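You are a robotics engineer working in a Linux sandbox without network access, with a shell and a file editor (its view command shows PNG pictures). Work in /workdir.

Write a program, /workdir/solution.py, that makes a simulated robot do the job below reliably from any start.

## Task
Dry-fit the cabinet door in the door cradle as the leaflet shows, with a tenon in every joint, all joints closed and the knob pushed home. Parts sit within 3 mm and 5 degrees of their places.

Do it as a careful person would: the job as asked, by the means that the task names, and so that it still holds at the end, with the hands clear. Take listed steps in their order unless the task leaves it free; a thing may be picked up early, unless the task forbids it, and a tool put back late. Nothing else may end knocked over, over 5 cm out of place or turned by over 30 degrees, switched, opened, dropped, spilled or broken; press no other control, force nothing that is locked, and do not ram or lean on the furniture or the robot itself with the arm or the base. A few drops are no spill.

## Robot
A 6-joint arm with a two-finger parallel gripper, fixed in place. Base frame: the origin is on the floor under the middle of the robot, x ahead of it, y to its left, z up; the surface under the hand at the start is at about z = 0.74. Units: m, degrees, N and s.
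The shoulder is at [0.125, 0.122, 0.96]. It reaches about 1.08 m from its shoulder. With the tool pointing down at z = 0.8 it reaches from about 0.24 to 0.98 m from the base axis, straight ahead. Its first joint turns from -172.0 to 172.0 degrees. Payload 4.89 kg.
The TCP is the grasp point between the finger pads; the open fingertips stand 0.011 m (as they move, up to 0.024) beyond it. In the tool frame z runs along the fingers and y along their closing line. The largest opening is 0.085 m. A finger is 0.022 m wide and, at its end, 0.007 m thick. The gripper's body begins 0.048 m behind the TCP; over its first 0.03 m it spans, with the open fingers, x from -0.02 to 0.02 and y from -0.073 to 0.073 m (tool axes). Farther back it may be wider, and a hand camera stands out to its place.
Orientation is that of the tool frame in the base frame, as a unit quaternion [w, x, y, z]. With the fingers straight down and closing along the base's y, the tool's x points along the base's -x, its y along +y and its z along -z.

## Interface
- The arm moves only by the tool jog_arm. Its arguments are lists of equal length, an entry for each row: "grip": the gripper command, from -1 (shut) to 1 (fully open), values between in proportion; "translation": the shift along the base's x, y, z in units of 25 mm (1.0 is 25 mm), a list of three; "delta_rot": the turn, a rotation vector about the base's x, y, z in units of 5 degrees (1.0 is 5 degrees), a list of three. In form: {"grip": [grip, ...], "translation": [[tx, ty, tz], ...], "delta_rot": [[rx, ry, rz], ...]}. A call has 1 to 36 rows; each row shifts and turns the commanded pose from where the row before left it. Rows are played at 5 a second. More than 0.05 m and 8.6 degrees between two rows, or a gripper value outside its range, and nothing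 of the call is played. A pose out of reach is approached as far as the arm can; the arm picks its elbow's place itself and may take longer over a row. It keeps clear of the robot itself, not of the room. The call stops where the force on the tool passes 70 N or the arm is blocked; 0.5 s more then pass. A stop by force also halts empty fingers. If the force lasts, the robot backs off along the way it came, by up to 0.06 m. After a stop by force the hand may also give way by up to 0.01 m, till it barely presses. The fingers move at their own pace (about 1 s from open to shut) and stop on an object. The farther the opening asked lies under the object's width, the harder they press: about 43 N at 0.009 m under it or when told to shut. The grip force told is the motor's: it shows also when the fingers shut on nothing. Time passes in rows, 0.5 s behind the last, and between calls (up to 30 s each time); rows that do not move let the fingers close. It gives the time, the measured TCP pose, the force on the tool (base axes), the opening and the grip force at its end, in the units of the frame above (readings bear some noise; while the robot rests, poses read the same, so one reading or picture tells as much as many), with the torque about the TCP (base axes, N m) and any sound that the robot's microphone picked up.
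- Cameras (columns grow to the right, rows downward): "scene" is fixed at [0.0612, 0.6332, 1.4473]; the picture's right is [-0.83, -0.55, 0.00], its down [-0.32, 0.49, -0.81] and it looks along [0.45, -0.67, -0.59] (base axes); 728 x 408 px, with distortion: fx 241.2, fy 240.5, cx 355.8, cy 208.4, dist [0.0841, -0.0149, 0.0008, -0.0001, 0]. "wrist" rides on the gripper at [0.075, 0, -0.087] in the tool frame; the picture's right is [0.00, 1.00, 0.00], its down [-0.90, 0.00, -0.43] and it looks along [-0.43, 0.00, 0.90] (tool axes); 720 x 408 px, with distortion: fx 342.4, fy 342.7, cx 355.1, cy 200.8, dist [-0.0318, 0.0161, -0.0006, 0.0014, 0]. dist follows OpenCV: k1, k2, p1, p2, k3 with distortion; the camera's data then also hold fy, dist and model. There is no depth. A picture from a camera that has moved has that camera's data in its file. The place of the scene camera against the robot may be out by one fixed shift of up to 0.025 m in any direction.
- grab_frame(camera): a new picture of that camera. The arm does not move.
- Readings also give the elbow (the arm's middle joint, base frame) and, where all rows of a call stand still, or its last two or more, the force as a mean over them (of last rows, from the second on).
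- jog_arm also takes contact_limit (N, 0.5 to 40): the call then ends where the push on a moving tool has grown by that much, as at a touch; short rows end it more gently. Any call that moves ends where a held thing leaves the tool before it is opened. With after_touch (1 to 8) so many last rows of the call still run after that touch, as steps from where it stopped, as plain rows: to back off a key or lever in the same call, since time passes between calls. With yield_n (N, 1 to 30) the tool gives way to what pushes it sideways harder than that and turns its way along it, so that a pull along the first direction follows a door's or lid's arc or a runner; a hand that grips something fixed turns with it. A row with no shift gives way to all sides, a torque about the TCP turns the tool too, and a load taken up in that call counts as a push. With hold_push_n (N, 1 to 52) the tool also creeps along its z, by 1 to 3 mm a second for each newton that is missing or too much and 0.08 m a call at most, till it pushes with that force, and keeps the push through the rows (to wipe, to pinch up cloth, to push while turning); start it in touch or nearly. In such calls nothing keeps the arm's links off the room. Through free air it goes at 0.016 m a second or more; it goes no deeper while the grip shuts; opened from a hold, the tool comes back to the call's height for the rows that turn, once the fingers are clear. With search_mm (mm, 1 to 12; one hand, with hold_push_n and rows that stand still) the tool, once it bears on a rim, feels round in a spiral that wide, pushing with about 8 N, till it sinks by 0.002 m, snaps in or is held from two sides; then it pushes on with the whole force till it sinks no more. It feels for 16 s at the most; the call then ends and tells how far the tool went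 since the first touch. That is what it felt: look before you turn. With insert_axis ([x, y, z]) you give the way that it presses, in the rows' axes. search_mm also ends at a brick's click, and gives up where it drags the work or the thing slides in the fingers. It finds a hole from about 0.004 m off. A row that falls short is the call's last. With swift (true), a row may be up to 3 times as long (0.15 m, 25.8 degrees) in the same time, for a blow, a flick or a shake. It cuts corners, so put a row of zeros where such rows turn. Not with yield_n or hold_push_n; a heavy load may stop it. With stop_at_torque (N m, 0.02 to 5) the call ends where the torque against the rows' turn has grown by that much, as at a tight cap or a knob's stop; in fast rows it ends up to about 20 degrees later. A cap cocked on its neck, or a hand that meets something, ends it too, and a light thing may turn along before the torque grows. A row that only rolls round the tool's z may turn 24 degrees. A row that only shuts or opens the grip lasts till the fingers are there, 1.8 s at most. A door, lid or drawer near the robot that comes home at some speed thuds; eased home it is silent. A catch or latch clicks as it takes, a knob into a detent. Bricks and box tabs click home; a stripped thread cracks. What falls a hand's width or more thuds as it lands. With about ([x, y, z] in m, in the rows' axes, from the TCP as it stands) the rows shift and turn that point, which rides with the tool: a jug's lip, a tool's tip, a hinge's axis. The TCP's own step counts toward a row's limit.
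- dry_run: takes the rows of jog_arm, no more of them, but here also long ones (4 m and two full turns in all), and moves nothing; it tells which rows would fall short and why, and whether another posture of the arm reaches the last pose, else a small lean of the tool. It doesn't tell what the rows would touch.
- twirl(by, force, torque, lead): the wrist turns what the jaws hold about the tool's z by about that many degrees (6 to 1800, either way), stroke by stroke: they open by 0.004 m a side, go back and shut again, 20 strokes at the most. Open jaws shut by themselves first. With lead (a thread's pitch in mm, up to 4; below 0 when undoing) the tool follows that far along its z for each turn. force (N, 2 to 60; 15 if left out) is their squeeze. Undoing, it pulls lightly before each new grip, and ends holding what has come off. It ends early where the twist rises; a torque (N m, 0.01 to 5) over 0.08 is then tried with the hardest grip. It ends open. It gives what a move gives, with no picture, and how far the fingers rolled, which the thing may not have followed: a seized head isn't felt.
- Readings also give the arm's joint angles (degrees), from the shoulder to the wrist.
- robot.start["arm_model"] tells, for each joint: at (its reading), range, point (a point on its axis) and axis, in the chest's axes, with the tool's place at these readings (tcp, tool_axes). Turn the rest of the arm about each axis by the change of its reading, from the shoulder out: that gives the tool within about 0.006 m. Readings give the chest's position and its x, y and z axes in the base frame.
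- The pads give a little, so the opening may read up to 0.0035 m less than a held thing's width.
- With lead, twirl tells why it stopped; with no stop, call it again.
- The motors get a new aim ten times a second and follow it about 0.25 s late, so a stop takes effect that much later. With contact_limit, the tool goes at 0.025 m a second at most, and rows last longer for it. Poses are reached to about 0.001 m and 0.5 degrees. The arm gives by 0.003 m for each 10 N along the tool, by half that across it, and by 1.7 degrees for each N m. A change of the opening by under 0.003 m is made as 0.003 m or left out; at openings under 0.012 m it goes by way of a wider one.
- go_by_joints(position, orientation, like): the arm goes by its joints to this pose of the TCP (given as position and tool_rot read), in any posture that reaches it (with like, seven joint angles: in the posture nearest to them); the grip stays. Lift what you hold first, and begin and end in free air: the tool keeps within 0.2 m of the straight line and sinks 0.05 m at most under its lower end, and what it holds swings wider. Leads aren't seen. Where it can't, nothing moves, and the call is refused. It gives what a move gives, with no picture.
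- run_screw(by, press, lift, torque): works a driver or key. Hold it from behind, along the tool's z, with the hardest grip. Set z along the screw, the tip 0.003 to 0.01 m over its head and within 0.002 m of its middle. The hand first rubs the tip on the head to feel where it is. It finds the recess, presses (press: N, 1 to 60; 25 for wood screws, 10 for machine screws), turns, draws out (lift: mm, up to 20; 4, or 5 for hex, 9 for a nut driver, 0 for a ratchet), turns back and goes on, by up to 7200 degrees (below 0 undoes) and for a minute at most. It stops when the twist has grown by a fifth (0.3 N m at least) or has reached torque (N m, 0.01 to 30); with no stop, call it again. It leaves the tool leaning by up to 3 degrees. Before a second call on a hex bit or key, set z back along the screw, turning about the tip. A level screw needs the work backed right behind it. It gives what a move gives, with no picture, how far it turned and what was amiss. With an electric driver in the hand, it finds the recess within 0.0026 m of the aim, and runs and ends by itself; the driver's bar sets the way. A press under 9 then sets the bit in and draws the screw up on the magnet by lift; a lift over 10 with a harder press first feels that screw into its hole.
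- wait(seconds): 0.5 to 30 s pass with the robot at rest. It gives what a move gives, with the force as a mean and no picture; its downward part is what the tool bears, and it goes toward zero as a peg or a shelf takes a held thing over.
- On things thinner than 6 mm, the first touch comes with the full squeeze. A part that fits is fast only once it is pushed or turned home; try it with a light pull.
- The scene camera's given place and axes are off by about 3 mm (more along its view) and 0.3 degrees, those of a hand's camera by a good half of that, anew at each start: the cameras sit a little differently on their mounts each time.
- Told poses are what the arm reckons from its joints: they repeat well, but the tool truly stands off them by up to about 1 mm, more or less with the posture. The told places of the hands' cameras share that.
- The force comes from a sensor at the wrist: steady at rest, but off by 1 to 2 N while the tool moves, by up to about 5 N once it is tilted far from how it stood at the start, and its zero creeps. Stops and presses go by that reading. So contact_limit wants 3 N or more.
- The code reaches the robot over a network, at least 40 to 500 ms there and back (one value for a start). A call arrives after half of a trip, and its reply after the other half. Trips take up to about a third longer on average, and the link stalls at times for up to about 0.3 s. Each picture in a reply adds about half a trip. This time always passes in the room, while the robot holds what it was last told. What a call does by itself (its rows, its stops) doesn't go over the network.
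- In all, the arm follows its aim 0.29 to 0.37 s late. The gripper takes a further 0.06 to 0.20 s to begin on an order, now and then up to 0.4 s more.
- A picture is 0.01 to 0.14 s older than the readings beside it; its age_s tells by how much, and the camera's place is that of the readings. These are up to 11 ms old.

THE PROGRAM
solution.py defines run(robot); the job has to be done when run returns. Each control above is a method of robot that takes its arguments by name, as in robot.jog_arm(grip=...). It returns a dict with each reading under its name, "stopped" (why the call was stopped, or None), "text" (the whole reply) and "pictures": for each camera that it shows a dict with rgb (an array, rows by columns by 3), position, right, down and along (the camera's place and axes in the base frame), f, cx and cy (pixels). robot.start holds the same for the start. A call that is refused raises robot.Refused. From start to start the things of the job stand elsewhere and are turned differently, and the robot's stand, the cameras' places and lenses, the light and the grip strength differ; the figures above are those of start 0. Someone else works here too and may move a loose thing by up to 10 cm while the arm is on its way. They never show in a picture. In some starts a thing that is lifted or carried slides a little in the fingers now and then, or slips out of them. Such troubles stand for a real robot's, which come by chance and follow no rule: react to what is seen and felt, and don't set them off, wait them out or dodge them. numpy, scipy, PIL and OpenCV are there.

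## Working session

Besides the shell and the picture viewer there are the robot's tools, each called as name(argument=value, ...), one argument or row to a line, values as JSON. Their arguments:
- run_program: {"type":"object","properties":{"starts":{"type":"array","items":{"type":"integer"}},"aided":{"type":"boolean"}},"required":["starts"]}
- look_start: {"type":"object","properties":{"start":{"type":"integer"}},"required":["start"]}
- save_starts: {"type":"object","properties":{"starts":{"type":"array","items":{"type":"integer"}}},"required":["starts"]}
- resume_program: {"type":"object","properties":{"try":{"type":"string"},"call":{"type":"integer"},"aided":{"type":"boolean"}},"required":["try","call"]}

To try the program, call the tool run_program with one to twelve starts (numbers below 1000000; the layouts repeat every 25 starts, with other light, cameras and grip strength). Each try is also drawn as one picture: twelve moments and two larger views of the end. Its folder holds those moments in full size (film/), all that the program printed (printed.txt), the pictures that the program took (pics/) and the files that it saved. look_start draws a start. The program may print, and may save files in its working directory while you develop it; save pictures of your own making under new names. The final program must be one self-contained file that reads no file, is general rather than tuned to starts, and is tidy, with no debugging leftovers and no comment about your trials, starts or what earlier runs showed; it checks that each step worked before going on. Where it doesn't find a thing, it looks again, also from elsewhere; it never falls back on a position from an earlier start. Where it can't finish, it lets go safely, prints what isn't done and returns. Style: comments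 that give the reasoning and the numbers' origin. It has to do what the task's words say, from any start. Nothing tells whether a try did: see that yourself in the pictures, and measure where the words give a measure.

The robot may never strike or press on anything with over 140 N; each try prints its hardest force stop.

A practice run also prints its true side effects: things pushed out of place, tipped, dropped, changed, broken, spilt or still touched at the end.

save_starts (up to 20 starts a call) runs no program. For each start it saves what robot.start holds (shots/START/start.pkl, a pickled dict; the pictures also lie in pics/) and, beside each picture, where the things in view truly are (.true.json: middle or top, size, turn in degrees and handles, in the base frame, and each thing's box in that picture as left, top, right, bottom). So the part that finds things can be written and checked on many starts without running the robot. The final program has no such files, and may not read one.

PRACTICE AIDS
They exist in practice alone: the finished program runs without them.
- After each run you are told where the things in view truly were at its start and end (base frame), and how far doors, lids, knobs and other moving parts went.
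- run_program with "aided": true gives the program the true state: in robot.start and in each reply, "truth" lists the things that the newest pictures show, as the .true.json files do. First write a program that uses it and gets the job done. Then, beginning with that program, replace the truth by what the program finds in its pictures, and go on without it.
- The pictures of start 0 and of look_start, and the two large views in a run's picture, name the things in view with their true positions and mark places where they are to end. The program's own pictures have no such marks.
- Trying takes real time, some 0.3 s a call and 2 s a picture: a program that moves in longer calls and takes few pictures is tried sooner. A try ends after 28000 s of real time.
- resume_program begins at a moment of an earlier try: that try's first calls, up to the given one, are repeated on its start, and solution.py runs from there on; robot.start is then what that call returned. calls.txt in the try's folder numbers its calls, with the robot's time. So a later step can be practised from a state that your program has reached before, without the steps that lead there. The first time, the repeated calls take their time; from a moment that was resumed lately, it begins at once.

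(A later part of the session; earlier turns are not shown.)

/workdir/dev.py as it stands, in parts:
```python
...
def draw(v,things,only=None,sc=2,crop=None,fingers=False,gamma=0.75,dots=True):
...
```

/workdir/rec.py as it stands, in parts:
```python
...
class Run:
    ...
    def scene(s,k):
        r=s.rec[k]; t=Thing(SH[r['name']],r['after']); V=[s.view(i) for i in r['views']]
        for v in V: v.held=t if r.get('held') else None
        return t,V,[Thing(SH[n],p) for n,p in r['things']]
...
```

```bash
cd /workdir; sed -n 400,768p src/g_job.py
```

```text
        """Set a part down in the open, upright or else, if possible, so that it can be turned on
        from there; tell whether it could be reached."""
        hand, chosen = self.hand, None
        for grasp, goal, nearer in itertools.islice(self.moves(part, avoid), 30):
            leads_on = not nearer or hand.plan(part, nearer, 40 * Z, for_fitting=False, start=goal)[1]
            if leads_on or not chosen:
                chosen = grasp, goal
            if leads_on:
                break
        if chosen:
            grasp, goal = chosen
            note("park", part.shape.name, 0.0, goal[:3, 3], goal[2, :3])
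            hand.take(part, grasp)
            hand.put_down(goal)
            if part.shape is KNOB:  # it may roll
                self.bench.recover(part)
        return bool(chosen)

    def way_out(self, part, tool, movable, gain):
        """The shifts, one after the other, by which a lying part is dragged into the open or at least
        gains that much room; or None.  A panel that lies on the bench goes to its front edge, where
        it is to overhang.  The way leads through `movable` parts only if it must."""
        hand, others, bench = self.hand, boxes_of(self.things, [part]), bench_frame(self.cradle)
        walls = boxes_of(self.things, [part, *movable])
        walls = walls[[not part.rests_on(wall[None]) for wall in walls]]
        obstacles, soft = hand.obstacles([part, *movable]), boxes_of(movable)
        # It may sink to the bench on the way.
        column = np.concatenate([shift(z=z) @ part.boxes for z in (0, TABLE + part.shape.half.min() - part.place[2])])
        both = np.concatenate([column, tool @ hand_boxes(0)])
        start, first_room = apply(inv(bench), part.place), clearance(column, walls, 60)
        to_edge = part.shape is PANEL and part.place[2] < TABLE + 5
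        queue, done = [(0, [(0, 0)])], set()
        while queue:
            cost, path = heapq.heappop(queue)
            x, y = path[-1]
            if (x, y) in done or abs(start[0] + x) > END - 85:
                continue
            done.add((x, y))
            move = shift(*bench[:3, :2] @ (x, y))
            room = clearance(move @ column, walls, 60)
            gap = min(room - min(first_room - 1, 5), hand.gap([move @ tool], hand_boxes(0), obstacles) - 2)
            if gap < 0:
                continue
            # With its middle 18 mm inside the edge the panel is safe from falling.
            inside, out = start[1] + y - FRONT - 18, norm((move @ part.pose)[:2, 3])
            if (inside < 5 if to_edge else inside > 40) and 450 < out < 880 and clearance(move @ column, others, 60) > 45:
                return np.array([*path, (x, y - inside * to_edge)]) @ bench[:3, :2].T
            if room > first_room + gain and inside > 40:
                return np.array(path) @ bench[:3, :2].T
            crowding = clearance(move @ both, soft)
            toll = 1 + max(0, 20 - min(gap, crowding)) / 5 + 20 * (crowding < 2)
            for dx, dy in itertools.product((-10, 0, 10), repeat=2):
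                if inside + dy > -5:
                    heapq.heappush(queue, (cost + toll * np.hypot(dx, dy), path + [(x + dx, y + dy)]))
        return None

    def drag_out(self, part):
        """Drag a lying part to where it can be taken, or some of the way, or first clear that way;
        tell whether any of this worked."""
        sky = part.place + 500 * Z
        top = sky - Z * first_hit(sky, -Z[None], part.boxes)
        movable = [other for other in self.loose(*ATTITUDES) if other is not part and not part.rests_on(other.boxes)]
        # Leaning, the fingers bear on the rim of their ends, 11 mm off their axis.
        stances = (0, 0), (20, 11), (-20, -11), (0, 6), (0, -6), (35, 11), (-35, -11)
        for gain, (lean, aside), yaw in itertools.product((np.inf, 25, 10), stances, YAWS):
            tool = shift(*top) @ turn(z=yaw) @ turn(y=lean) @ DOWN @ shift(aside, 0, -fingertip(0))
            if (path := self.way_out(part, tool, movable, gain)) is None:
                continue
            both = np.concatenate([part.boxes, tool @ hand_boxes(0)])
            swept = np.concatenate([shift(*offset) @ both for offset in path])
            in_way = [other for other in movable
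                      if clearance(swept, other.boxes) < min(2, clearance(part.boxes, other.boxes) - 1)]
            if not in_way:
                note("drag", part.shape.name, gain, lean, aside, yaw, len(path), path[-1])
                self.hand.drag(tool, np.diff(path, axis=0))
                part.pose = shift(*path[-1]) @ part.pose
                self.bench.recover(part)
                return True
            if any(self.restage(other, grown(swept, 30)) for other in in_way):
                return True
        return False

    def shove_out(self, part):
        """Push a leaning part sideways off what it leans on; tell whether there was a way."""
        if clearance(grown(part.boxes, -2), boxes_of(self.loose(BLOCK, STAND))) < 0:
            return False  # it sticks in a slot or socket, and would take its holder along
        hand, level = self.hand, unit(np.cross(part.pose[:3, 1], Z))
        uphill = np.cross(level, part.pose[:3, 1])
        half, half_slope = abs(np.array([level, uphill]) @ part.pose[:3, :3]) @ part.shape.half
        length, others = min(2 * half, 90) + 40, boxes_of(self.things, [part])
        ways = sorted((level, -level), key=lambda way: -clearance(shift(*length * way) @ part.boxes, others))
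        # Most of the friction is at its foot, so it turns least when pushed under its middle.
        for way, share, lean, yaw in itertools.product(ways, (-0.4, 0, 0.3), (0, 25), YAWS):
            tip = part.place - (half + 20) * way + share * half_slope * uphill - 4 * Z
            leaning = turn(*np.cross(20 * way + lean * unit(tip * (1, 1, 0)), Z))  # the fingertips lead
            tool = shift(*tip) @ leaning @ turn(z=yaw) @ DOWN @ shift(z=-fingertip(0))
            tools = [shift(*along * way) @ tool for along in np.linspace(0, length, 8)]
            if (hand.gap(tools, hand_boxes(0), hand.obstacles([part])) > 2
                    and clearance(tool @ hand_boxes(0), part.boxes) > 4):
                note("drag", "shove", part.shape.name, share, lean, yaw, length * way)
                hand.shove(tool, length * way)
                part.pose = shift(*0.6 * length * way) @ part.pose
                self.bench.recover(part)
                return True
        return False

    def free(self, part):
        """Do one thing that makes a part easier to take, or gets it out of the way."""
        # On a slope of over 25 degrees the fingertips would slide off it.
        lies = abs(part.pose[2, :3]).max() > 0.9
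        if self.restage(part) or (part.strayed and (self.drag_out if lies else self.shove_out)(part)):
            return
        gaps = {other: clearance(other.boxes, part.boxes, 100) for other in self.loose(*ATTITUDES) if other is not part}
        if not any(self.restage(other, grown(part.boxes, 90)) for other in sorted(gaps, key=gaps.get) if gaps[other] < 100):
            raise Failed(f"the {part.shape.name} cannot be reached")

    def fetch(self, seat):
        """Take a part for this seat: one that has strayed, or else the easiest.  Where a part first
        had to be set down elsewhere, do only that; tell whether one is in the hand."""
        hand, home = self.hand, self.cradle.pose @ seat.pose
        goals = [home @ symmetry for symmetry in seat.shape.symmetries]
        if not self.loose(seat.shape):
            raise Lost(next(part for part in self.bench.missing if part.shape is seat.shape))
        if seat.shape is BORED_STILE:
            self.bench.face_bore(*self.loose(BORED_STILE))
        plans = []
        for part in self.loose(seat.shape):
            cost, grasp, goal = hand.plan(part, goals, -(seat.depth + 20) * self.along(*seat.way), for_fitting=True)
            plans.append((not part.strayed, cost + norm(part.place[:2]) / 500, part, grasp, goal))
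        _, cost, part, grasp, goal = min(plans, key=lambda plan: plan[:2])
        for other in self.loose(PANEL, *ATTITUDES):
            if other is not part and clearance(grown(home @ seat.shape.boxes, 6), other.boxes) < 0:
                self.free(other)
                return False
        note("plan", seat.name, cost, grasp and np.r_[np.degrees(np.arcsin(grasp.tool[2, 0])), grasp.back[2, 3], grasp.width, grasp.tool[0, 3]])
        if grasp is None:
            self.free(part)
            return False
        self.symmetry = inv(home) @ goal
        hand.open_to(WIDEST)
        self.sight(seat, self.entry(seat) @ self.symmetry @ grasp.tool)
        hand.take(part, grasp)
        return True

    def sight(self, seat, tool):
        """Measure a seat's guides with the arm nearly as it will stand to put the part in, so
        that the arm's own errors are the same both times."""
        hand = self.hand
        if seat.shape is KNOB:
            views = []
            for offset in ((0, -45, 20), (35, -25, 0), (-35, -25, 0), (0, -15, -12)):
                if Posture(shift(*self.along(*offset)) @ tool).possible:
                    hand.travel(shift(*self.along(*offset)) @ tool)
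                    views.append(hand.look())
        else:
            mouth = apply(self.cradle.pose, [point for _, point in seat.guides])
            views = hand.look_at(mouth if norm(mouth[0] - mouth[-1]) > 80 else [mouth.mean(0)], tool, 135)
        for guide in dict.fromkeys(guide.part if guide else self.cradle for guide, _ in seat.guides):
            spread = freedom(guide.pose, (0.6, 0.6, 0.4), (0.15, 0.15, 0.3 if guide.shape.half[0] > 100 else 0.8))
            if fit(guide, views, self.things, spread) < SEEN - 0.1:
                raise Failed(f"the {guide.shape.name} that is to take the {seat.name} does not show")

    def dip_into_cradle(self, seat):
        """The slot is only 1 mm wider than the stile, too little to aim both ends at.  So one long
        edge is dipped in first and laid against the slot's wall, which squares the stile."""
        hand, edge = self.hand, shift(0, 10, -22.5)

        def tool(x, y, z, roll):
            rolled = shift(x, y, z) @ edge @ turn(x=-roll) @ inv(edge)
            return self.entry(seat) @ rolled @ self.symmetry @ inv(hand.in_tool)

        for x in (0, 0.8, -0.8, 0, 1.6, -1.6):
            hand.travel(tool(0, -1.5, 30, 10))
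            hand.check_hold()
            if not hand.lower(tool(x, -1.5, 4, 10)):
                continue
            hand.settle(tool(x, -1.5, 2.5, 10), self.leading_end(seat), 0.4)
            # Bearing on one end, the stile would turn in the fingers from about 4 N on.
            if not hand.feel_down((3.3, 1.4), 1.5):
                self.arm.follow([tool(x, *step) for step in ((0, -2.2, 10), (1.1, -2.2, 10), (1.1, -2.7, 6),
                                                             (1.1, -3.5, 3), (1.1, -5, 0), (0, -6, 0))],
                                contact_limit=14)
                return
            self.arm.move_by(12 * Z)
        raise Missed(f"the {seat.name} does not go into the cradle")

    def feel_into_joint(self, seat):
        """Feel the part into its guides; where it bears on a rim, lift it and aim a little aside.
        The chamfers of tenons and panels take up 1.6 mm."""
        hand = self.hand
        for x, y in ((0, 0), (0, 1), (0, -1), (1, 0), (-1, 0), (0, 0), (0, 2), (0, -2), (2, 0), (-2, 0)):
            # From lower down, the hole's rim would show right behind the part's own edge.
            hand.travel(shift(z=40) @ self.tool_at_entry(seat))
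            hand.check_hold()
            aim = shift(*self.along(x, y, 2.5)) @ self.tool_at_entry(seat)
            if not hand.lower(shift(z=1.5) @ aim):
                continue
            hand.settle(aim, self.leading_end(seat), 0.25)
            if not hand.feel_down((3.5, 1.5, 1.5, 1.5), 2.8 if seat.shape is BORED_STILE else 4.5):
                return
            self.arm.move_by(12 * Z)
        raise Missed(f"the {seat.name} does not go in")

    def press_home(self, seat):
        """Go down till the part stops.  If that is short of home, either it has slid down in the
        fingers, or it sticks and is eased to one side."""
        arm = self.arm

        def short():
            return arm.tool[2, 3] - self.tool_at_entry(seat)[2, 3] + seat.depth

        for x, y in ((0, 0.5), (0, -1), (0.6, 0.5), (-1.2, 0), (0.6, 1), (0, -2), (0, 1)):
            arm.move_by(-(short() + 8) * Z, pace=3.5, contact_limit=8)
            note("down", short(), arm.force, arm.reading["stopped"] is not None)
            if short() > 2.5:
                self.hand.check_hold()
            if short() < 2.5:
                return
            arm.move_by(1.5 * Z)
            arm.move_by(self.along(x, y, 0))
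        lack = short()
        arm.move_by((seat.depth - lack + 12) * Z, pace=6)
        raise Missed(f"the {seat.name} sticks {lack:.0f} mm short of home")

    def slide_knob_in(self, seat):
        """The loose door rocks back under 0.4 N, so the peg can't be pushed in.  It keeps the door
        rocked back by 3 mm and seeks the spot where the door's own weight slips the bore onto it:
        in a spiral while it is on the face, and away from the wall that it feels once it is in."""
        hand, arm, stile = self.hand, self.arm, self.seats[-2].part
        # The peg has 0.9 mm of play; these points are 0.75 mm apart and reach 3 mm out.
        radii = 0.75 * np.sqrt(np.arange(50) / np.pi)
        angles = 2 * np.pi * radii / 0.75
        spiral = np.c_[radii * np.cos(angles), 0 * radii, radii * np.sin(angles)]

        hand.travel(shift(*self.along(0, -12, 0)) @ self.tool_at_entry(seat))
        hand.check_hold()
        entry, upright = self.tool_at_entry(seat), stile.pose
        hand.settle(shift(*self.along(0, -2.5, 0)) @ entry, self.leading_end(seat), 0.25)
        arm.move_by(0 * Z, rest=4)
        free, step, face, deepest = arm.force, 5.5 * Y, np.inf, -np.inf
        for _ in spiral[1:]:
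            # The arm follows only steps of over 1 mm, so a smaller one is made by way of a step back.
            rows = [-2.4 * Y, step - step[1] * Y + 2.4 * Y] if step[1] < 2.4 else []
            rows += [step[1] * Y / 2] * 2 + [0 * Y] * 4
            arm.play([np.r_[self.along(*row), 0, 0, 0] for row in rows], contact_limit=8)
            wall = (arm.force - free) @ self.cradle.pose[:3, :3] * (1, 0, 1)
            rocking = Thing(stile.shape, upright @ shift(y=2))
            seen = fit(rocking, [hand.look()], self.loose(KNOB), freedom(upright, (0.5, 2.5, 0.3), (1, 0.1, 0.2)))
            rocked = (inv(upright) @ rocking.pose)[1, 3]
            x, y, z = (arm.tool - entry)[:3, 3] @ self.cradle.pose[:3, :3]
            at, depth = np.array([x, 0, z]), y - rocked
            note("peg", np.r_[x, y, z], "rocked", rocked, "depth", depth, wall, seen)
            if depth > 8 or seen < SEEN:
                break
            face = min(face, depth)
            if depth > deepest + 0.35:  # half of the peg's chamfer, and more than the reading's noise
                deepest, centre, turns = depth, at, 0
            # On the face, friction alone makes up to 0.9 N.  Arm and pads give by 0.25 mm for each N.
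            if norm(wall) > (0.5 if depth > min(face + 0.35, 2) else 1):
                centre, turns = at + 0.2 * unit(wall) + 0.25 * wall, 0
            elif rocked > 2:
                turns += 1
            step = centre + spiral[turns] - at + Y * (3.3 - rocked) * (abs(3.3 - rocked) > 1.2)
        if depth < 6.5:  # not deep enough to carry the knob's weight
            arm.move_by(self.along(0, -35, 0), pace=2)
            raise Missed("the knob does not go in")
        arm.move_by(self.along(0, -rocked, 0), pace=2.4)

    def pinch_knob(self, seat):
        """Push the knob home with one finger on its head and the other behind the stile."""
        hand, arm, stile = self.hand, self.arm, self.seats[-2].part
        width = 20 + 40 - seat.depth
        middle = stile.pose @ shift(0, 10 - width / 2, BORE_HEIGHT - 12 + fingertip(width))
        hand.open_to(width + 26)
        tool = min((middle @ way @ DOWN for way in BOTH_WAYS), key=lambda tool: abs(Posture(tool).roll))
        hand.travel(shift(z=45) @ tool)
        hand.settle(shift(z=35) @ tool, [(0, 0, 12)], 0.4)
        if arm.move_by(tool[:3, 3] - arm.tool[:3, 3], pace=4, contact_limit=5):
            arm.grip(width + 10)
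            arm.grip(width + 4)
            arm.grip(0)
        note("pinch", arm.opening, arm.force)
        closed = arm.opening
        arm.grip(width + 26)
        arm.move_by(45 * Z, pace=8)
        return closed < width + 1

    def check(self, seat, part):
        """Measure a part that should be in its seat."""
        part.pose = home = self.home(seat)
        views = self.hand.look_at_part(part, self.arm.tool, 135)
        slant = 0.2 if seat.shape.half[0] > 100 else 0.6
        seen = fit(part, views, self.things, freedom(home, (1, 1, 1), (0.5, slant, slant)))
        note("check", seen, (inv(home) @ part.pose)[:3, 3], rotation_between(UPRIGHT, inv(home) @ part.pose))
        if seen < SEEN - 0.1:
            raise Lost(part)

    def advance(self, seat):
        """Take the next step towards filling a seat."""
        hand = self.hand
        if hand.held:  # it did not go in; a new look at the seat and a new hold may do better
            hand.put_down(hand.source)
        elif seat.shape is KNOB and (knob := self.occupant(seat, short=9)):
            self.knob_home = self.pinch_knob(seat)
            self.check(seat, knob)
        elif self.fetch(seat):
            if seat.shape is KNOB:
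                self.slide_knob_in(seat)
                hand.let_go()
            else:
                (self.dip_into_cradle if seat.shape is PLAIN_STILE else self.feel_into_joint)(seat)
                self.press_home(seat)
                self.check(seat, hand.let_go())

    def fill(self, seat):
        for _ in range(14):
            try:
                self.advance(seat)
            except Slipped:
                part = self.hand.drop_load()
                note("fell", part.shape.name, part.place)
                self.arm.move_by(40 * Z)
                self.bench.recover(part)
            except Lost as lost:
                note("lost", lost.part.shape.name, lost.part.place)
                self.bench.recover(lost.part)
            except Missed as missed:
                note("failed", missed)
                continue
            seat.part = self.occupant(seat) if seat.shape is not KNOB or self.knob_home else None
            if seat.part:
                seat.part.fixed = True
                return
        raise Failed(f"the {seat.name} could not be put in")

    def withdraw(self):
        """Set down what is still held, and take the hand up and away from the door."""
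        hand = self.hand
        with contextlib.suppress(Failed):
            if hand.held:
                hand.put_down(hand.source)
        with contextlib.suppress(Failed):
            if self.arm.holding:
                self.arm.move_by(-350 * Z, contact_limit=4)
                hand.let_go()
            hand.travel(shift(520, -100, TABLE + 350) @ DOWN)

    def run(self):
        try:
            self.bench.find_everything()
            for seat in self.seats:
                self.fill(seat)
            # The bored stile is at its height only while all the joints under it are closed.
            top = self.seats[-2]
            top.part.fixed = False
            self.check(top, top.part)
            top.part = self.occupant(top)
            if not top.part:
                raise Failed("the door has opened")
            print("The door is fitted together and the knob is home.")
        except (Failed, self.arm.robot.Refused) as failure:
            print(f"Stopped: {failure}.  Not in place:", ", ".join(seat.name for seat in self.seats if not seat.part))
            note("failed", _tb.format_exc()[-700:])
        self.withdraw()


def run(robot):
    Job(robot).run()
```

```bash
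cd /workdir; cat src/e_arm.py; cat src/z_debug.py; cat logs.py
```

```text
# ---------------------------------------------------------------------------------------------
# The arm: its reach, its paths and the calls that move it
# ---------------------------------------------------------------------------------------------

# From robot.start["arm_model"].
SHOULDER = np.array([60.0, 0.0, 960.0])
UPPER_ARM, FOREARM, WRIST_OFFSET, WRIST_LINK, WRIST_TO_TCP = 425.0, 392.0, 134.0, 100.0, 242.0
FULL_STRETCH = UPPER_ARM + FOREARM - 3
WIDEST = 85.0


class Posture:
    """How the arm stands for a pose of the tool, with the elbow up as it is at the start."""

    def __init__(self, tool):
        pointing = tool[:3, 2]
        self.wrist = tool[:3, 3] - WRIST_TO_TCP * pointing
        x, y, _ = self.wrist - SHOULDER
        swing = np.arctan2(y, x) - np.arcsin(WRIST_OFFSET / max(np.hypot(x, y), WRIST_OFFSET))
        self.across = np.array([-np.sin(swing), np.cos(swing), 0])
        self.link = unit(np.cross(pointing, self.across))
        self.forearm_end = self.wrist - WRIST_LINK * self.link - WRIST_OFFSET * self.across
        self.stretch = norm(self.forearm_end - SHOULDER)
        self.roll = np.degrees(np.arctan2(self.link @ tool[:3, 1], -self.link @ tool[:3, 0]))

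        out = np.cross(self.across, Z)
        chord = unit(self.forearm_end - SHOULDER)
        along = min(UPPER_ARM, (self.stretch + (UPPER_ARM ** 2 - FOREARM ** 2) / self.stretch) / 2)
        self.elbow = (SHOULDER + along * chord
                      + np.sqrt(UPPER_ARM ** 2 - along ** 2) * np.cross(chord, self.across))
        forearm = self.forearm_end - self.elbow
        bend = np.degrees(np.arctan2(forearm @ out, forearm[2]) % (2 * np.pi)
                          - np.arctan2(self.link @ out, self.link[2])) + 90
        # The joints' ranges with some room to spare; near the last limit two axes fall in line.
        self.possible = (250 < self.stretch < FULL_STRETCH and abs(self.roll) < 168
                         and 0 < bend % 360 < 245 and abs(pointing @ self.across) < 0.88)
        # Near a limit there is no room left for corrections.
        self.strain = (max(0, self.stretch - 790, 310 - self.stretch) / 12 + max(0, abs(self.roll) - 156) / 2
                       + 20 * max(0, abs(pointing @ self.across) - 0.7) + 20 * (self.stretch > FULL_STRETCH - 3))

    def boxes(self):
        """The forearm and the three wrist housings, all about 85 mm thick."""
        knuckle = self.forearm_end + WRIST_OFFSET * self.across
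        pointing = np.cross(self.across, self.link)
        return np.array([rod(self.elbow, self.forearm_end, self.across, 50, 45, 40),
                         rod(self.forearm_end, knuckle, self.link, 42, 42, 55),
                         rod(knuckle, self.wrist, pointing, 48, 48, 50)])


def within_reach(tool):
    """The pose drawn in towards the base till the arm has 5 mm of its length to spare."""
    while (excess := Posture(tool).stretch + 5 - FULL_STRETCH) > 0:
        inward = unit((SHOULDER - tool[:3, 3]) * (1, 1, 0))
        tool = shift(*inward * (excess + 0.5)) @ tool
    return tool


def sweep(start, goal):
    """Poses, a row apart, from start to goal; the last joint turns straight to its new angle,
    so it stays in its range even where that is the long way round."""
    rolls = Posture(start).roll, Posture(goal).roll
    angle = max(norm(rotation_between(start, goal)), abs(rolls[1] - rolls[0]))
    rows = int(max(norm(goal[:3, 3] - start[:3, 3]) / 32, angle / 5.5)) + 1
    poses = []
    for share in np.arange(1, rows) / rows:
        blend = start + share * (goal - start)
        pointing = unit(blend[:3, 2])
        side = unit(np.cross(pointing, (1, 0.5, 0.6)))
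        pose = shift(*blend[:3, 3])
        pose[:3, :3] = np.c_[side, np.cross(pointing, side), pointing]
        pose = within_reach(pose)
        poses.append(pose @ turn(z=rolls[0] + share * (rolls[1] - rolls[0]) - Posture(pose).roll))
    return poses + [goal]


class Slipped(Failed):
    """The held part has left the fingers."""


class Arm:
    """The robot's controls, in mm and degrees."""

    def __init__(self, robot):
        self.robot = robot
        self.reading = robot.start
        self.lens = Lens(robot.start["pictures"]["wrist"])
        self.asked = WIDEST  # the opening last asked for
        self.holding = None  # the opening at which the fingers stopped on a part

    @property
    def tool(self):
        w, x, y, z = self.reading["tool_rot"]
        pose = shift(*1000 * np.array(self.reading["position"]))
        pose[:3, :3] = Rotation.from_quat([x, y, z, w]).as_matrix()
        return pose

    @property
    def opening(self):
        return 1000 * self.reading["grip_width"]

    @property
    def force(self):
        """The force on the tool (N); after still rows it is their mean."""
        return np.array(self.reading.get("mean force", self.reading["wrist_force"]))

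    def play(self, steps, **options):
        """Play rows of (shift, turn); tell whether all of them were played."""
        steps = np.array(steps, float)
        for rows in np.array_split(steps, len(steps) // 37 + 1):
            self.reading = self.robot.jog_arm(
                grip=[2 * self.asked / WIDEST - 1] * len(rows), translation=(rows[:, :3] / 25).tolist(),
                delta_rot=(rows[:, 3:] / 5).tolist(), **options)
            if self.holding is not None and self.opening < self.holding - 3.5:
                self.holding = None
                raise Slipped("the part left the fingers")
            if self.reading["stopped"] or "out of reach" in self.reading["text"]:
                return False
        return True

    def follow(self, poses, **options):
        steps = []
        for a, b in zip([self.tool, *poses], poses):
            step = np.r_[b[:3, 3] - a[:3, 3], rotation_between(a, b)]
            rows = int(max(norm(step[:3]) / 48, norm(step[3:]) / 8.3)) + 1  # a row's limits
            steps += [step / rows] * rows
        return self.play(steps, **options)

    def move_by(self, offset, pace=20.0, rest=0, **options):
        """Shift the tool in rows of at most `pace` mm, then stand still for `rest` rows."""
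        rows = int(norm(offset) / pace) + 1
        return self.play([np.r_[offset, 0, 0, 0] / rows] * rows + [np.zeros(6)] * rest, **options)

    def grip(self, opening):
        """Open or shut the fingers, and wait till they stand."""
        if opening > 0:
            self.holding = None
        self.asked = opening
        for _ in range(4):
            before = self.opening
            self.play([np.zeros(6)])
            if abs(self.opening - opening) < 2 or abs(self.opening - before) < 0.3:
                break

    def look(self):
        self.play([np.zeros(6)])  # the arm comes to rest, and the reading is as new as the picture
        picture = self.robot.grab_frame(camera="wrist")["pictures"]["wrist"]
        return View(self.lens, picture, self.tool[:3, 3], self.opening)



# ---- development only
import pickle as _pk, traceback as _tb, time as _time
_LOG=[]; _REC=[]; _VIEWS=[]; _JOB=[]
def _f(a):
    if isinstance(a,(float,np.floating)): return '%.2f'%a
    if isinstance(a,np.ndarray): return '['+' '.join('%.2f'%v for v in a.ravel())+']'
    return str(a)
def note(*a): _LOG.append('%d %s'%(_N[0],' '.join(map(_f,a))))
_N=[0]
import copy as _copy, resource as _res
def _light(v):
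    c=_copy.copy(v); c.image=None; return c
_look=Arm.look
def _lk(self):
    v=_look(self); v.id=len(_VIEWS); v.call=_N[0]; _VIEWS.append(_light(v)); return v
Arm.look=_lk
_hl=Hand.look
def _hlk(self):
    v=_hl(self); _VIEWS[-1].held_boxes=v.held_boxes; return v
Hand.look=_hlk
_fit=fit
def fit(thing,views,things,spread,*a,**k):
    before=thing.pose; r=_fit(thing,views,things,spread,*a,**k)
    _REC.append(dict(name=thing.shape.name,before=before,after=thing.pose,views=[v.id for v in views],things=[(t.shape.name,t.pose) for t in things if t is not thing and t is not views[-1].held],held=thing is views[-1].held,spread=spread,score=r,call=_N[0],mount=views[0].lens.mount,by=_tb.extract_stack()[-2].name))
    return r
class _Count:
    def __init__(s,r): s._r=r; s.start=r.start; s.Refused=r.Refused; s.truth=[]
    def __getattr__(s,n):
        def f(**k):
            r=getattr(s._r,n)(**k); _N[0]+=1
            if n=='grab_frame': s.truth.append(r.get('truth'))
            if r.get('stopped') and 'as much as was asked' not in r['stopped']: note('STOP',r['stopped'][:200])
            for l in r['text'].split('\n'):
                if 'heard' in l or 'out of reach' in l: note('TEXT',l[:160])
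            return r
        return f
_init=Job.__init__
def _ini(self,robot): _init(self,robot); _JOB.append(self)
Job.__init__=_ini
_SNAPS=[]
def _snap(j): return dict(call=_N[0],strayed=[t.strayed for t in j.things],things=[(t.shape.name,t.pose) for t in j.things],seats=[j.things.index(s.part) if s.part else None for s in j.seats],mount=j.arm.lens.mount,room=j.hand.room)
_adv=Job.advance
def _fl(self,seat): _SNAPS.append(_snap(self)); return _adv(self,seat)
Job.advance=_fl
def restore(robot,run,call):
    import glob
    R=_pk.load(open(glob.glob('/workdir/runs/*'+run)[0]+'/rec.pkl','rb')); S=[s for s in R.get('snaps',[]) if s['call']==call]; S=S[0] if S else R
    _N[0]=call
    robot.start=dict(robot.wait(seconds=0.5),pictures=robot.grab_frame(camera='wrist')['pictures'])
    SH={s.name:s for s in (PLAIN_STILE,BORED_STILE,END_RAIL,TWIN_RAIL,TENON,PANEL,KNOB,CRADLE,BLOCK,STAND,LEAFLET)}
    robot.truth.clear()
    j=Job(robot); j.things+=[Thing(SH[n],p) for n,p in S['things']]; j.hand.room=S['room']; j.arm.lens.mount=S['mount']
    for t,f in zip(j.things,S.get('strayed',[])): t.strayed=f
    j.bench.cradle=[t for t in j.things if t.shape is CRADLE][0]
    j.hand.room=room_round(j.cradle)
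    for s,i in zip(j.seats,S['seats']): s.part=None if i is None else j.things[i]
    for s in j.seats:
        if s.part: s.part.fixed=True
    return j
_HUNTS=[]; _bh=Bench.hunt
def _hu(self,shape,views,decoys,spot,scatter):
    p=_bh(self,shape,views,decoys,spot,scatter)
    _HUNTS.append(dict(name=shape.name,views=[v.id for v in views],decoys=[d.pose for d in decoys],spot=spot.copy(),scatter=scatter,things=[(t.shape.name,t.pose) for t in self.things],result=p,call=_N[0])); return p
Bench.hunt=_hu
# injected drops: INJECT(job,seat) gives the share of the first carry at which the fingers open, or None
_ARMED=[None]; _tr=Hand.travel
def _travel(self,goal):
    if not(self.held and _ARMED[0] is not None): return _tr(self,goal)
    share,_ARMED[0]=_ARMED[0],None; legs=[]; arm=self.arm
    arm.follow=lambda leg: legs.append(leg) or True
    _tr(self,goal); del arm.follow
    path=sum(legs,[]); k=max(1,int(share*len(path))); arm.follow(path[:k])
    arm.holding=None; arm.asked=arm.opening+14; arm.follow((path[k:]+[path[-1]]*3)[:3]); arm.grip(0); note('TEXT injected',share)
    raise Slipped('injected')
Hand.travel=_travel
_fl0=Job.fill
def _fl1(self,seat):
    _ARMED[0]=globals().get('INJECT',lambda j,s:None)(self,seat); return _fl0(self,seat)
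Job.fill=_fl1
_run=run
def run(robot):
    t=_time.process_time(); c=_Count(robot)
    try: (globals().get('experiment') or _run)(c)
    except Exception as e: _LOG.append('EXC '+' < '.join('%s:%d'%(f.name,f.lineno) for f in _tb.extract_tb(e.__traceback__)[::-1][:6])+' '+repr(e)); print(_LOG[-1][-300:])
    j=_JOB[-1]
    _pk.dump(dict(hunts=_HUNTS,snaps=_SNAPS,rec=_REC,views=[dict(tool=v.tool,fingers=v.fingers,call=v.call,held=v.held_boxes) for v in _VIEWS],truth=c.truth,things=[(t.shape.name,t.pose) for t in j.things],seats=[j.things.index(s.part) if s.part else None for s in j.seats],mount=j.arm.lens.mount,room=j.hand.room),open('rec.pkl','wb'))
    open('log.txt','w').write('\n'.join(_LOG)+'\n')
    print('cpu',round(_time.process_time()-t),'MB',_res.getrusage(0).ru_maxrss//1024,'seats',sum(s.part is not None for s in j.seats))
import sys,glob,re
# compact per-seat summary of logs: python3 logs.py RUNPREFIX [starts]
def nums(l): return [float(x) for x in re.findall(r'-?\d+\.\d+',l)]
for d in sorted(glob.glob(f'/workdir/runs/{sys.argv[1]}_start*'),key=lambda d:int(d.split('start')[1])):
    st=d.split('start')[1]
    if sys.argv[2:] and st not in sys.argv[2:]: continue
    out=[];cur=None
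    if not glob.glob(d+'/log.txt'): print(st,'no log'); continue
    for l in open(d+'/log.txt'):
        w=l.split()
        if len(w)<2: continue
        if w[0]=='EXC': out.append('EXC '+l[4:].strip()[:90]+'..'+l.strip()[-90:]); continue
        if not w[0].isdigit(): continue
        k=w[1]; v=nums(l)
        if k=='plan': out.append('|'+''.join(x[0] for x in re.match(r'\d+ plan ([a-z -]+?) (inf|\d)',l).group(1).split())+('!' if 'inf' in w else ''))
        elif k=='hold': out.append('h' if max(map(abs,v[2:5]))<1.2 else 'H(%.0f,%.0f,%.0f)'%(v[2],v[4],v[6]))
        elif k=='down': out.append('d%.0f'%float(w[2]))
        elif k=='peg': out.append('p')
        elif k=='grip' and abs(v[0]-v[1])>2.5: out.append('G(%.0f/%.0f)'%(v[0],v[1]))
        elif k=='STOP': out.append('SLIP@'+w[0] if 'left the tool' in l else 'STOP@'+w[0])
        elif k=='found': out.append('<found %.0f,%.0f,%.0f up %.1f %.1f %.1f s%.2f @%s>'%(*v,w[0]))
        elif k=='park': out.append('<park c%.0f up %.0f %.0f %.0f>'%(v[0],*v[4:7]))
        elif k in('lost','fell'): out.append('<%s@%s>'%(k,w[0]))
        elif k=='stock':
            if w[2]!='[]': out.append(l.strip())
        elif k=='pinch': out.append('pinch%.1f'%v[0])
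        elif k in('drag','failed'): out.append('<'+' '.join(w[1:])[:70]+'@'+w[0]+'>')
    print(st,' '.join(out).replace('h h','hh').replace('h d','hd').replace(' |','|').replace('p p','pp').replace('p p','pp'))
```

```bash
cd /workdir; ls runs | tail -8; awk '$1>=900 && $1<=1100' runs/046_start50/log.txt | cut -c1-200 | head -90; cat sv.py; cat k4.py
```

```text
042_start60
043_start50
043_start51
043_start53
043_start55
044_start55
045_start50
046_start50
923 holder [707.49 200.70 810.00] 0.21
923 holder [768.89 198.61 810.00] 0.10
923 hunt 0.96
923 guess [459.48 367.82 741.56] [-0.03 -1.00 0.02]
943 hunt 0.89
943 make_out [284.32 347.52]
943 found panel [459.86 367.30 743.03] [-0.00 1.00 0.00] 0.82
943 plan last panel inf None
943 park panel 0.00 [769.60 200.94 810.00] [0.00 0.00 -1.00]
962 grip 6.00 6.00 [0.39 1.31 -0.98]
968 hold 0.50 0.59 [0.60 -0.16 10.66] [0.13 -0.46 0.19]
971 TEXT heard: thud
971 plan last panel 2.13 [0.00 -51.00 6.00 0.00]
994 lost panel [774.35 201.45 828.14]
1010 holder [713.05 199.13 809.70] 0.17
1010 holder [767.85 202.04 810.03] 0.19
1010 hunt 1.39
1010 guess [835.21 198.26 757.12] [-0.00 -0.96 0.27]
1030 hunt 1.65
1030 make_out [383.71 8.75]
1030 found panel [834.36 198.28 757.54] [0.00 -0.97 0.24] 0.81
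1030 plan last panel inf None
1030 drag panel inf 0 0 0 18 [-40.12 159.97 0.00]
1056 shifted stand [0.10 0.97 -0.66] 0.40 0.84
1056 holder [705.95 202.57 809.41] 0.19
1056 holder [767.89 202.05 809.28] 0.20
1056 hunt 1.20
1056 guess [840.86 212.73 755.59] [-0.03 -0.98 -0.22]
1076 hunt 1.75
1076 make_out [362.55 7.24]
1076 found panel [841.05 213.22 757.33] [0.03 0.98 -0.21] 0.76
1076 plan last panel inf None
1076 drag panel inf 0 0 0 18 [-50.12 159.96 0.00]
# show views with the model at a snapshot: python3 sv.py RUN call [n]
from rec import *
import sys
r=Run(sys.argv[1]); ims=[]
for call in map(int,sys.argv[2].split(',')):
    S=[s for s in r.R['snaps'] if s['call']>=call]; S=S[0] if S else r.R
    T=[Thing(SH[n],p) for n,p in S['things']]; st=[t for t,f in zip(T,S.get('strayed',[])) if f]
    ids=[i for i,v in enumerate(r.R['views']) if v['call']<=call][-5:]
    for i in ids[1::3]:
        v=r.view(i); im=draw(v,T,st,sc=1); cv2.putText(im,f'c{call} v{i}',(4,16),0,0.55,(0,255,255),1); ims.append(im)
mont(ims,'pics/m1.png',2,1)
from rec import *
r=Run('042_start57'); last=None
for v,t in zip(r.R['views'],r.R['truth']):
    for o in t or []:
        if 'knob' in o['name']:
            p=np.round(np.array(o['centre'])*1000)
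            if last is None or abs(p-last).max()>3: print(v['call'],p,o['tilt'],v['tool'][:3,3].round())
            last=p
```

```bash
cd /workdir; cat src/b_shapes.py
```

```text
# ---------------------------------------------------------------------------------------------
# The things' shapes, measured from close pictures.  A part's origin is its middle; as it stands
# in the door, its x runs along the door, its y through the door and its z up.
# ---------------------------------------------------------------------------------------------

MORTISES = (-127.0, 0.0, 127.0)  # along a stile
MORTISE_DEPTH = 20.5
GROOVE_DEPTH = 8.0
BORE_HEIGHT = 8.5                # over the bored stile's middle, in its -y face
KNOB_HEAD = 12.8 * Z             # the middle of its head's rim, which is 27.6 mm across
CRADLE_FLOOR = 12.0              # over the table
TABLE_TOP = box(300, 1400, -900, 900, TABLE - 40, TABLE)  # wherever the bench may be
FRONT, BACK, END = -270, 430, 600  # the bench's edges, from the cradle's middle
BENCH = box(-END, END, FRONT, BACK, -40, 0)
LETTERING = box(-41, 41, -45, -32, CRADLE_FLOOR, CRADLE_FLOOR + 1)  # KNOB SIDE, on the cradle
SHEET = turn(x=-27) @ shift(z=148.5) @ turn(x=90)  # the leaflet's face
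NO_EDGES, NO_BOXES = np.empty((0, 12)), np.empty((0, 4, 4))


def line(a, b, faces, spacing):
    """Samples of a straight edge: point, direction and the normals of the faces that show it."""
    a, b = np.array(a, float), np.array(b, float)
    length = norm(b - a)
    count = max(2, round(length / spacing))
    margin = min(1.5, length / 4)  # the blur rounds the corners
    points = a + np.linspace(margin, length - margin, count)[:, None] * unit(b - a)
    return np.c_[points, np.tile(np.r_[unit(b - a), faces[0], faces[-1]], (count, 1))]


def box_edges(solid, spacing):
    edges = []
    for along, i, j in ((0, 1, 2), (1, 2, 0), (2, 0, 1)):
        for s, t in itertools.product((-1, 1), repeat=2):
            faces = s * np.eye(3)[i], t * np.eye(3)[j]
            ends = [apply(solid, faces[0] + faces[1] + e * np.eye(3)[along]) for e in (-1, 1)]
            edges.append(line(*ends, faces, spacing))
    return np.vstack(edges)


def moved_edges(pose, edges):
    result = (edges.reshape(-1, 4, 3) @ pose[:3, :3].T).reshape(-1, 12)
    result[:, :3] += pose[:3, 3]
    return result


def ring_sides(ring):
    return zip(ring, np.roll(ring, -1, axis=0))


def rectangle(face, length, width, spacing):
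    """The rim of a square-cornered hole round the origin of `face`, whose z is the normal."""
    ring = [(length * x / 2, width * y / 2, 0) for x, y in ((1, 1), (-1, 1), (-1, -1), (1, -1))]
    return moved_edges(face, np.vstack([line(a, b, [Z], spacing) for a, b in ring_sides(ring)]))


def oval(face, length, width):
    """The rim of a round-ended hole; a circle where length and width are the same."""
    radius, half = width / 2, (length - width) / 2
    edges = []
    for angle in np.radians(np.arange(11.25, 360, 22.5)):
        c, s = np.cos(angle), np.sin(angle)
        edges.append([np.r_[np.sign(c) * half + radius * c, radius * s, 0, -s, c, 0, Z, Z]])
    if half > 0:
        edges += [line((-half, y, 0), (half, y, 0), [Z], 3) for y in (-radius, radius)]
    return moved_edges(face, np.vstack(edges))


def turned_solid(profile):
    """Surface points of a convex turned body, given as (radius, z)."""
    angles = np.radians(np.arange(0, 360, 7.5))
    return np.vstack([np.c_[r * np.cos(angles), r * np.sin(angles), z + 0 * angles] for r, z in profile])


class Shape:
    """Boxes (they hide things and are kept clear of), sharp edges and rounded convex bodies."""

    def __init__(self, name, boxes, edges, bodies=(), symmetries=()):
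        self.name = name
        self.boxes = np.array(boxes)
        self.edges = np.vstack(edges)
        self.bodies = bodies
        self.symmetries = [np.eye(4), *symmetries]
        self.half = corners(self.boxes).max(0)


HALF_TURNS = [turn(z=180), turn(x=180), turn(y=180)]


def stile_shape(name, bored):
    solid = box(-150, 150, -10, 10, -22.5, 22.5)
    face = turn(x=180 * bored) @ shift(z=22.5)
    edges = [box_edges(solid, 5)]
    edges += [oval(face @ shift(x), 22.8, 8.8) for x in MORTISES]
    edges += [rectangle(face @ shift(x), 97, 7, 5) for x in (-63.5, 63.5)]
    if bored:
        edges.append(oval(shift(0, -10, BORE_HEIGHT) @ turn(x=90), 10, 10))
    return Shape(name, [solid], edges, symmetries=[] if bored else HALF_TURNS[:1])


def rail_shape(name, grooves, symmetries):
    solid = box(-23, 23, -10, 10, -55, 55)
    edges = [box_edges(solid, 3.5)]
    for side in grooves:
        edges[0] = edges[0][(side * edges[0][:, 0] < 22.9) | (abs(edges[0][:, 1]) > 4.5)]
        rim, floor = side * 23, side * (23 - GROOVE_DEPTH)
        edges += [line((rim, y, -55), (rim, y, 55), [side * X], 6) for y in (-3.5, 3.5)]
        for end in (-1, 1):
            z = 55 * end
            edges += [line((rim, y, z), (floor, y, z), [end * Z], 2.5) for y in (-3.5, 3.5)]
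            edges.append(line((floor, -3.5, z), (floor, 3.5, z), [end * Z], 2))
    edges += [oval(turn(x=flip) @ shift(z=55), 22.8, 8.8) for flip in (0, 180)]
    return Shape(name, [solid], edges, symmetries=symmetries)


def tenon_shape():
    """Its narrow sides are rounded in four facets; a chamfer, 1.25 mm by 1.8 mm, tapers each end."""
    angles = np.radians(np.linspace(-90, 90, 5))

    def ring(radius, z):
        half = np.c_[7 + radius * np.cos(angles), radius * np.sin(angles), z + 0 * angles]
        return np.vstack([half, half * (-1, -1, 1)])

    rim, top = ring(4, 18.2), ring(2.75, 20)
    edges = np.vstack([line(a, b, [unit(np.cross(b - a, Z))], 2) for a, b in ring_sides(rim)]
                      + [line(a, b, [Z], 2.5) for a, b in ring_sides(top)])
    return Shape("tenon", [box(-11, 11, -4, 4, -20, 20)], [edges, moved_edges(turn(x=180), edges)],
                 [np.vstack([rim, top, -rim, -top])], HALF_TURNS)


def panel_shape():
    """Its two ends are chamfered like a tenon's."""
    end = rectangle(shift(z=62), 92.5, 3.5, 4)
    edges = [box_edges(box(-47.5, 47.5, -3, 3, -60.2, 60.2), 4), end, moved_edges(turn(x=180), end)]
    return Shape("panel", [box(-47.5, 47.5, -3, 3, -62, 62)], edges, symmetries=HALF_TURNS)


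def knob_shape():
    """The knob stands on its peg: 14 mm of peg, then the collar, the neck and the head."""
    profiles = ([(3.9, -20), (4.55, -19.3), (4.55, -6)],
                [(8.7, -6.2), (8.7, -3.6), (6.4, -1)],
                [(6.4, -1), (6.4, 5)],
                [(6.4, 4), (11.4, 7.1), (13.8, 9.1), (13.8, 16.6), (7, 19.5), (0.1, 20)])
    boxes = [box(-5, 5, -5, 5, -20, -6), box(-9, 9, -9, 9, -6, 6), box(-14, 14, -14, 14, 6, 20)]
    return Shape("knob", boxes, [NO_EDGES], [turned_solid(p) for p in profiles],
                 [turn(z=angle) for angle in range(30, 360, 30)])


def cradle_shape():
    """The origin is on the table; the side marked KNOB SIDE is -y."""
    plate, top = box(-180, 180, -55, 55, 0, CRADLE_FLOOR), 34
    boxes, edges = [plate], [box_edges(plate, 8)]
    outline = [(105, -34), (171.5, -34), (171.5, 34), (105, 34),
               (105, 11), (151, 11), (151, -11), (105, -11)]
    for end in (np.eye(4), turn(z=180)):
        boxes += [end @ box(*plan, CRADLE_FLOOR, top)
                  for plan in ((105, 171.5, -34, -11), (105, 171.5, 11, 34), (151, 171.5, -11, 11))]
        edges += [moved_edges(end, line((*a, top), (*b, top), [Z], 3.5)) for a, b in ring_sides(outline)]
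    return Shape("cradle", boxes, edges)


def block_shape():
    solid = box(-60, 60, -110, 110, -12, 12)
    return Shape("tenon block", [solid], [box_edges(solid, 6), oval(shift(0, -80, 12), 11, 11)])


def stand_shape():
    solid = box(-60, 60, -145, 145, -12, 12)
    pockets = [rectangle(shift(0, y, 12), 48, 22, 6) for y in (0, -60, -120)]
    return Shape("stand", [solid], [box_edges(solid, 7), *pockets])


def leaflet_shape():
    """An A3 card that leans back on a prop; the origin is the middle of its front lower edge."""
    boxes = [SHEET @ box(-215, 215, -148.5, 153, -8, 2), box(-210, 210, 75, 195, 0, 135)]
    return Shape("leaflet", boxes, [NO_EDGES])


PLAIN_STILE = stile_shape("plain stile", bored=False)
BORED_STILE = stile_shape("bored stile", bored=True)
END_RAIL = rail_shape("end rail", [1], [turn(x=180)])
TWIN_RAIL = rail_shape("twin-grooved rail", [-1, 1], HALF_TURNS)
TENON, PANEL, KNOB = tenon_shape(), panel_shape(), knob_shape()
CRADLE, BLOCK, STAND, LEAFLET = cradle_shape(), block_shape(), stand_shape(), leaflet_shape()
# Where tenons stand in the block's sockets, and panels in the stand's slots.
HOLDERS = {(TENON, BLOCK): [(x, y, 20) for y in (-25, 30, 85) for x in (-32, 32)],
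           (PANEL, STAND): [(0, 60, 58), (0, 120, 58)]}


class Thing:
    def __init__(self, shape, pose):
        self.shape = shape
        self.pose = pose
        self.fixed = shape in (CRADLE, LEAFLET)  # and so is a part, once it is in the door
        self.strayed = False                     # whether it has ever fallen or been moved

    @property
    def place(self):
        return self.pose[:3, 3]

    @property
    def boxes(self):
        return self.pose @ self.shape.boxes

    def rests_on(self, boxes):
        return clearance(shift(z=-3) @ grown(self.boxes, -1), boxes) < 0


def boxes_of(things, without=()):
    return np.concatenate([NO_BOXES] + [t.boxes for t in things if t not in without])


def bench_frame(cradle):
    """The cradle is fixed square to the bench; this is its pose with y pointing to the wall."""
    return cradle.pose @ turn(z=180 * (cradle.pose[0, 1] < 0))


# The wrist camera's nominal place in the tool frame, from the robot's description.
CAMERA = shift(75, 0, -87.2) @ turn(y=-25.5) @ turn(z=90)
DOWN = turn(y=180)  # the tool pointing down, its camera on the -x side


def fingertip(opening):
    """How far the fingertips stand beyond the TCP: they swing on links of 57 mm, 11 to 24 mm."""
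    return np.sqrt(57.0 ** 2 - (opening / 2 - 6) ** 2) - 33


def finger_boxes(opening):
    """Both fingers in the tool frame: pad, its back, and the inner and outer links."""
    y, tip = opening / 2, fingertip(opening)
    finger = np.array([
        box(-11, 11, y, y + 7.5, tip - 38, tip),
        box(-8, 8, y + 7, y + 14, tip - 38, tip - 9),
        box(-14, 14, y + 2, y + 32, tip - 57, tip - 37),
        rod(np.array([0, y + 7.5, tip - 44]), np.array([0, 13, -77]), X, 20, 6, 6),
        rod(np.array([0, y + 25.5, tip - 51]), np.array([0, 55 + y / 6, -64 - y / 2]), X, 11, 7, 7)])
    return np.concatenate([finger, turn(z=180) @ finger])


@functools.cache
def hand_boxes(opening):
    """The fingers, the palm with its links, the gripper's base, the camera and its bracket."""
    body = [box(-20, 20, -62, 62, -95, -62), box(-40, 40, -42, 42, -190, -72),
            CAMERA @ box(-24, 24, -24, 24, -30, 4), box(30, 85, -10, 10, -135, -100)]
    return np.concatenate([finger_boxes(opening), body])
```

```bash
cd /workdir; cat rec.py | head -60; ls runs/046_start50 runs/046_start50/pics | head -20; sed -n 960,975p runs/046_start50/calls.txt | cut -c1-260
```

```text
from dev import *
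import json,os
SH={s.name:s for s in (PLAIN_STILE,BORED_STILE,END_RAIL,TWIN_RAIL,TENON,PANEL,KNOB,CRADLE,BLOCK,STAND,LEAFLET)}
class Run:
    def __init__(s,name):
        s.d=sorted(glob.glob(f'/workdir/runs/*{name}*'))[-1]; s.R=pickle.load(open(s.d+'/rec.pkl','rb')); s.rec=s.R['rec']
        s.files=sorted(glob.glob(s.d+'/pics/*_wrist.png'),key=lambda f:int(os.path.basename(f).split('_')[0]))[-len(s.R['views']):]; s.cache={}; s.lens=None
    def view(s,i):
        if i not in s.cache:
            f=s.files[i]; pic=json.load(open(f[:-3]+'json')); pic['rgb']=cv2.imread(f)[...,::-1].copy()
            if s.lens is None: s.lens=Lens(pic); s.lens.mount=s.R['mount']
            v=View(s.lens,pic,s.R['views'][i]['tool'][:3,3],85); v.fingers=s.R['views'][i]['fingers']; v.held_boxes=s.R['views'][i].get('held',v.held_boxes); v.rgb=pic['rgb']; v.id=i; s.cache[i]=v
        return s.cache[i]
    def scene(s,k):
        r=s.rec[k]; t=Thing(SH[r['name']],r['after']); V=[s.view(i) for i in r['views']]
        for v in V: v.held=t if r.get('held') else None
        return t,V,[Thing(SH[n],p) for n,p in r['things']]
    def list(s,by=None,a=0,b=None):
        for k,r in list(enumerate(s.rec))[a:b]:
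            if by and r['by'] not in by: continue
            d=inv(r['before'])@r['after']
            print(k,'c%d'%r['call'],r['by'],r['name'],'v%d'%r['views'][-1],'%.2f'%r['score'],np.round(r['after'][:3,3],1),'d',d[:3,3],rotation_between(UPRIGHT,d))
    def show(s,ks,out='pics/m1.png',cols=3,size=(240,170),sc=2,last=2,at=None,**kw):
        ims=[]
        for k in ks:
            t,V,T=s.scene(k)
            for v in V[-last:]:
                tr=Tracks(v,t,T,2); c=at if at is not None else tr.points.mean(0) if tr.count else t.place
                im=draw(v,T,[t],sc=sc,crop=(c,*size),**kw); cv2.putText(im,f'{k} v{v.id}',(4,16),0,0.55,(0,255,255),1); ims.append(im)
        mont(ims,out,cols,1)
runs/046_start50:
calls.txt
film
film.png
log.txt
pics
printed.txt
rec.pkl
solution.py

runs/046_start50/pics:
1003_wrist.json
1003_wrist.png
1008_wrist.json
1008_wrist.png
1014_wrist.json
1014_wrist.png
1017_wrist.json
1017_wrist.png
1022_wrist.json
960 1634.6 s jog_arm
961 1636.3 s jog_arm
962 1637.5 s jog_arm
963 1639.0 s jog_arm
964 1641.2 s jog_arm
965 1646.1 s jog_arm
966 1647.8 s jog_arm
967 1649.0 s jog_arm
968 1649.2 s grab_frame
969 1651.7 s jog_arm
970 1653.4 s jog_arm
971 1655.4 s jog_arm
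972 1657.2 s jog_arm
973 1661.9 s jog_arm
974 1666.7 s jog_arm
975 1667.8 s jog_arm
```

```bash
cd /workdir; cat > t1.py <<'E'
from rec import *
r=Run('046_start50')
ks=[k for k,x in enumerate(r.rec) if 945<x['call']<=969]
for k in ks:
    x=r.rec[k]; print(k,x['call'],x['by'],x['name'],'%.2f'%x['score'],x['after'][:3,3].round(1))
k=[k for k in ks if r.rec[k]['by'] in('trial','<genexpr>')]
best=max(k,key=lambda k:r.rec[k]['score'])
t,V,T=r.scene(best)
im=draw(V[0],T,[t],sc=2)
cv2.imwrite('pics/m1.png',im)
for v,tt in zip(r.R['views'],r.R['truth']):
    if 940<v['call']<1000:
        for o in tt or []:
            if 'panel' in o['name'] or 'stand' in o['name']: print(v['call'],o['name'],np.round(np.array(o['centre'])*1000,1),o.get('tilt'),o.get('turn'))
E
python3 t1.py | cut -c1-160 | tail -50
```

```text
25 952 is_gone panel 0.86 [459.9 367.2 742.4]
26 957 take panel 0.85 [459.9 367.3 742.4]
27 968 trial panel 0.50 [769.6 200.9 850. ]
28 968 trial panel 0.50 [769.5 199.9 852.2]
29 968 trial panel 0.52 [769.6 200.5 847.8]
30 968 trial panel 0.55 [769.6 199.5 845.9]
31 968 trial panel 0.59 [769.6 201.5 840.3]
32 968 trial panel 0.59 [769.6 200.1 839.4]
33 968 trial panel 0.57 [769.6 199.8 836.2]
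34 968 trial panel 0.53 [769.7 202.6 831.2]
35 968 trial panel 0.51 [769.8 201.8 826.5]
36 968 trial panel 0.50 [769.8 201.  823.8]
37 968 trial panel 0.45 [769.9 203.5 817.2]
38 968 trial panel 0.45 [769.9 202.4 814.2]
943 walnut door panel [710. -37. 851.] 0 None
943 walnut door panel [460. 367. 743.] 90 None
943 rail stand [650. 200. 752.] 0 None
949 walnut door panel [710. -37. 851.] 0 None
949 walnut door panel [460. 367. 743.] 90 None
949 rail stand [650. 200. 752.] 0 None
952 walnut door panel [710. -37. 851.] 0 None
952 walnut door panel [460. 367. 743.] 90 None
952 rail stand [650. 200. 752.] 0 None
957 walnut door panel [710. -37. 851.] 0 None
957 walnut door panel [460. 367. 743.] 90 None
957 rail stand [650. 200. 752.] 0 None
968 walnut door panel [710. -37. 851.] 0 None
968 walnut door panel [765. 199. 838.] 175 None
968 rail stand [650. 200. 752.] 0 None
976 walnut door panel [710. -37. 851.] 0 None
976 walnut door panel [835. 198. 757.] 76 None
976 rail stand [650. 200. 752.] 0 None
979 walnut door panel [710. -37. 851.] 0 None
979 walnut door panel [835. 198. 757.] 76 None
979 rail stand [650. 200. 752.] 0 None
982 walnut door panel [710. -37. 851.] 0 None
982 walnut door panel [835. 198. 757.] 76 None
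982 rail stand [650. 200. 752.] 0 None
985 walnut door panel [710. -37. 851.] 0 None
985 walnut door panel [835. 198. 757.] 76 None
985 rail stand [650. 200. 752.] 0 None
991 walnut door panel [710. -37. 851.] 0 None
991 walnut door panel [835. 198. 757.] 76 None
991 rail stand [650. 200. 752.] 0 None
994 walnut door panel [710. -37. 851.] 0 None
994 walnut door panel [835. 198. 757.] 76 None
994 rail stand [650. 200. 752.] 0 None
998 walnut door panel [710. -37. 851.] 0 None
998 walnut door panel [835. 198. 757.] 76 None
998 rail stand [650. 200. 752.] 0 None
```

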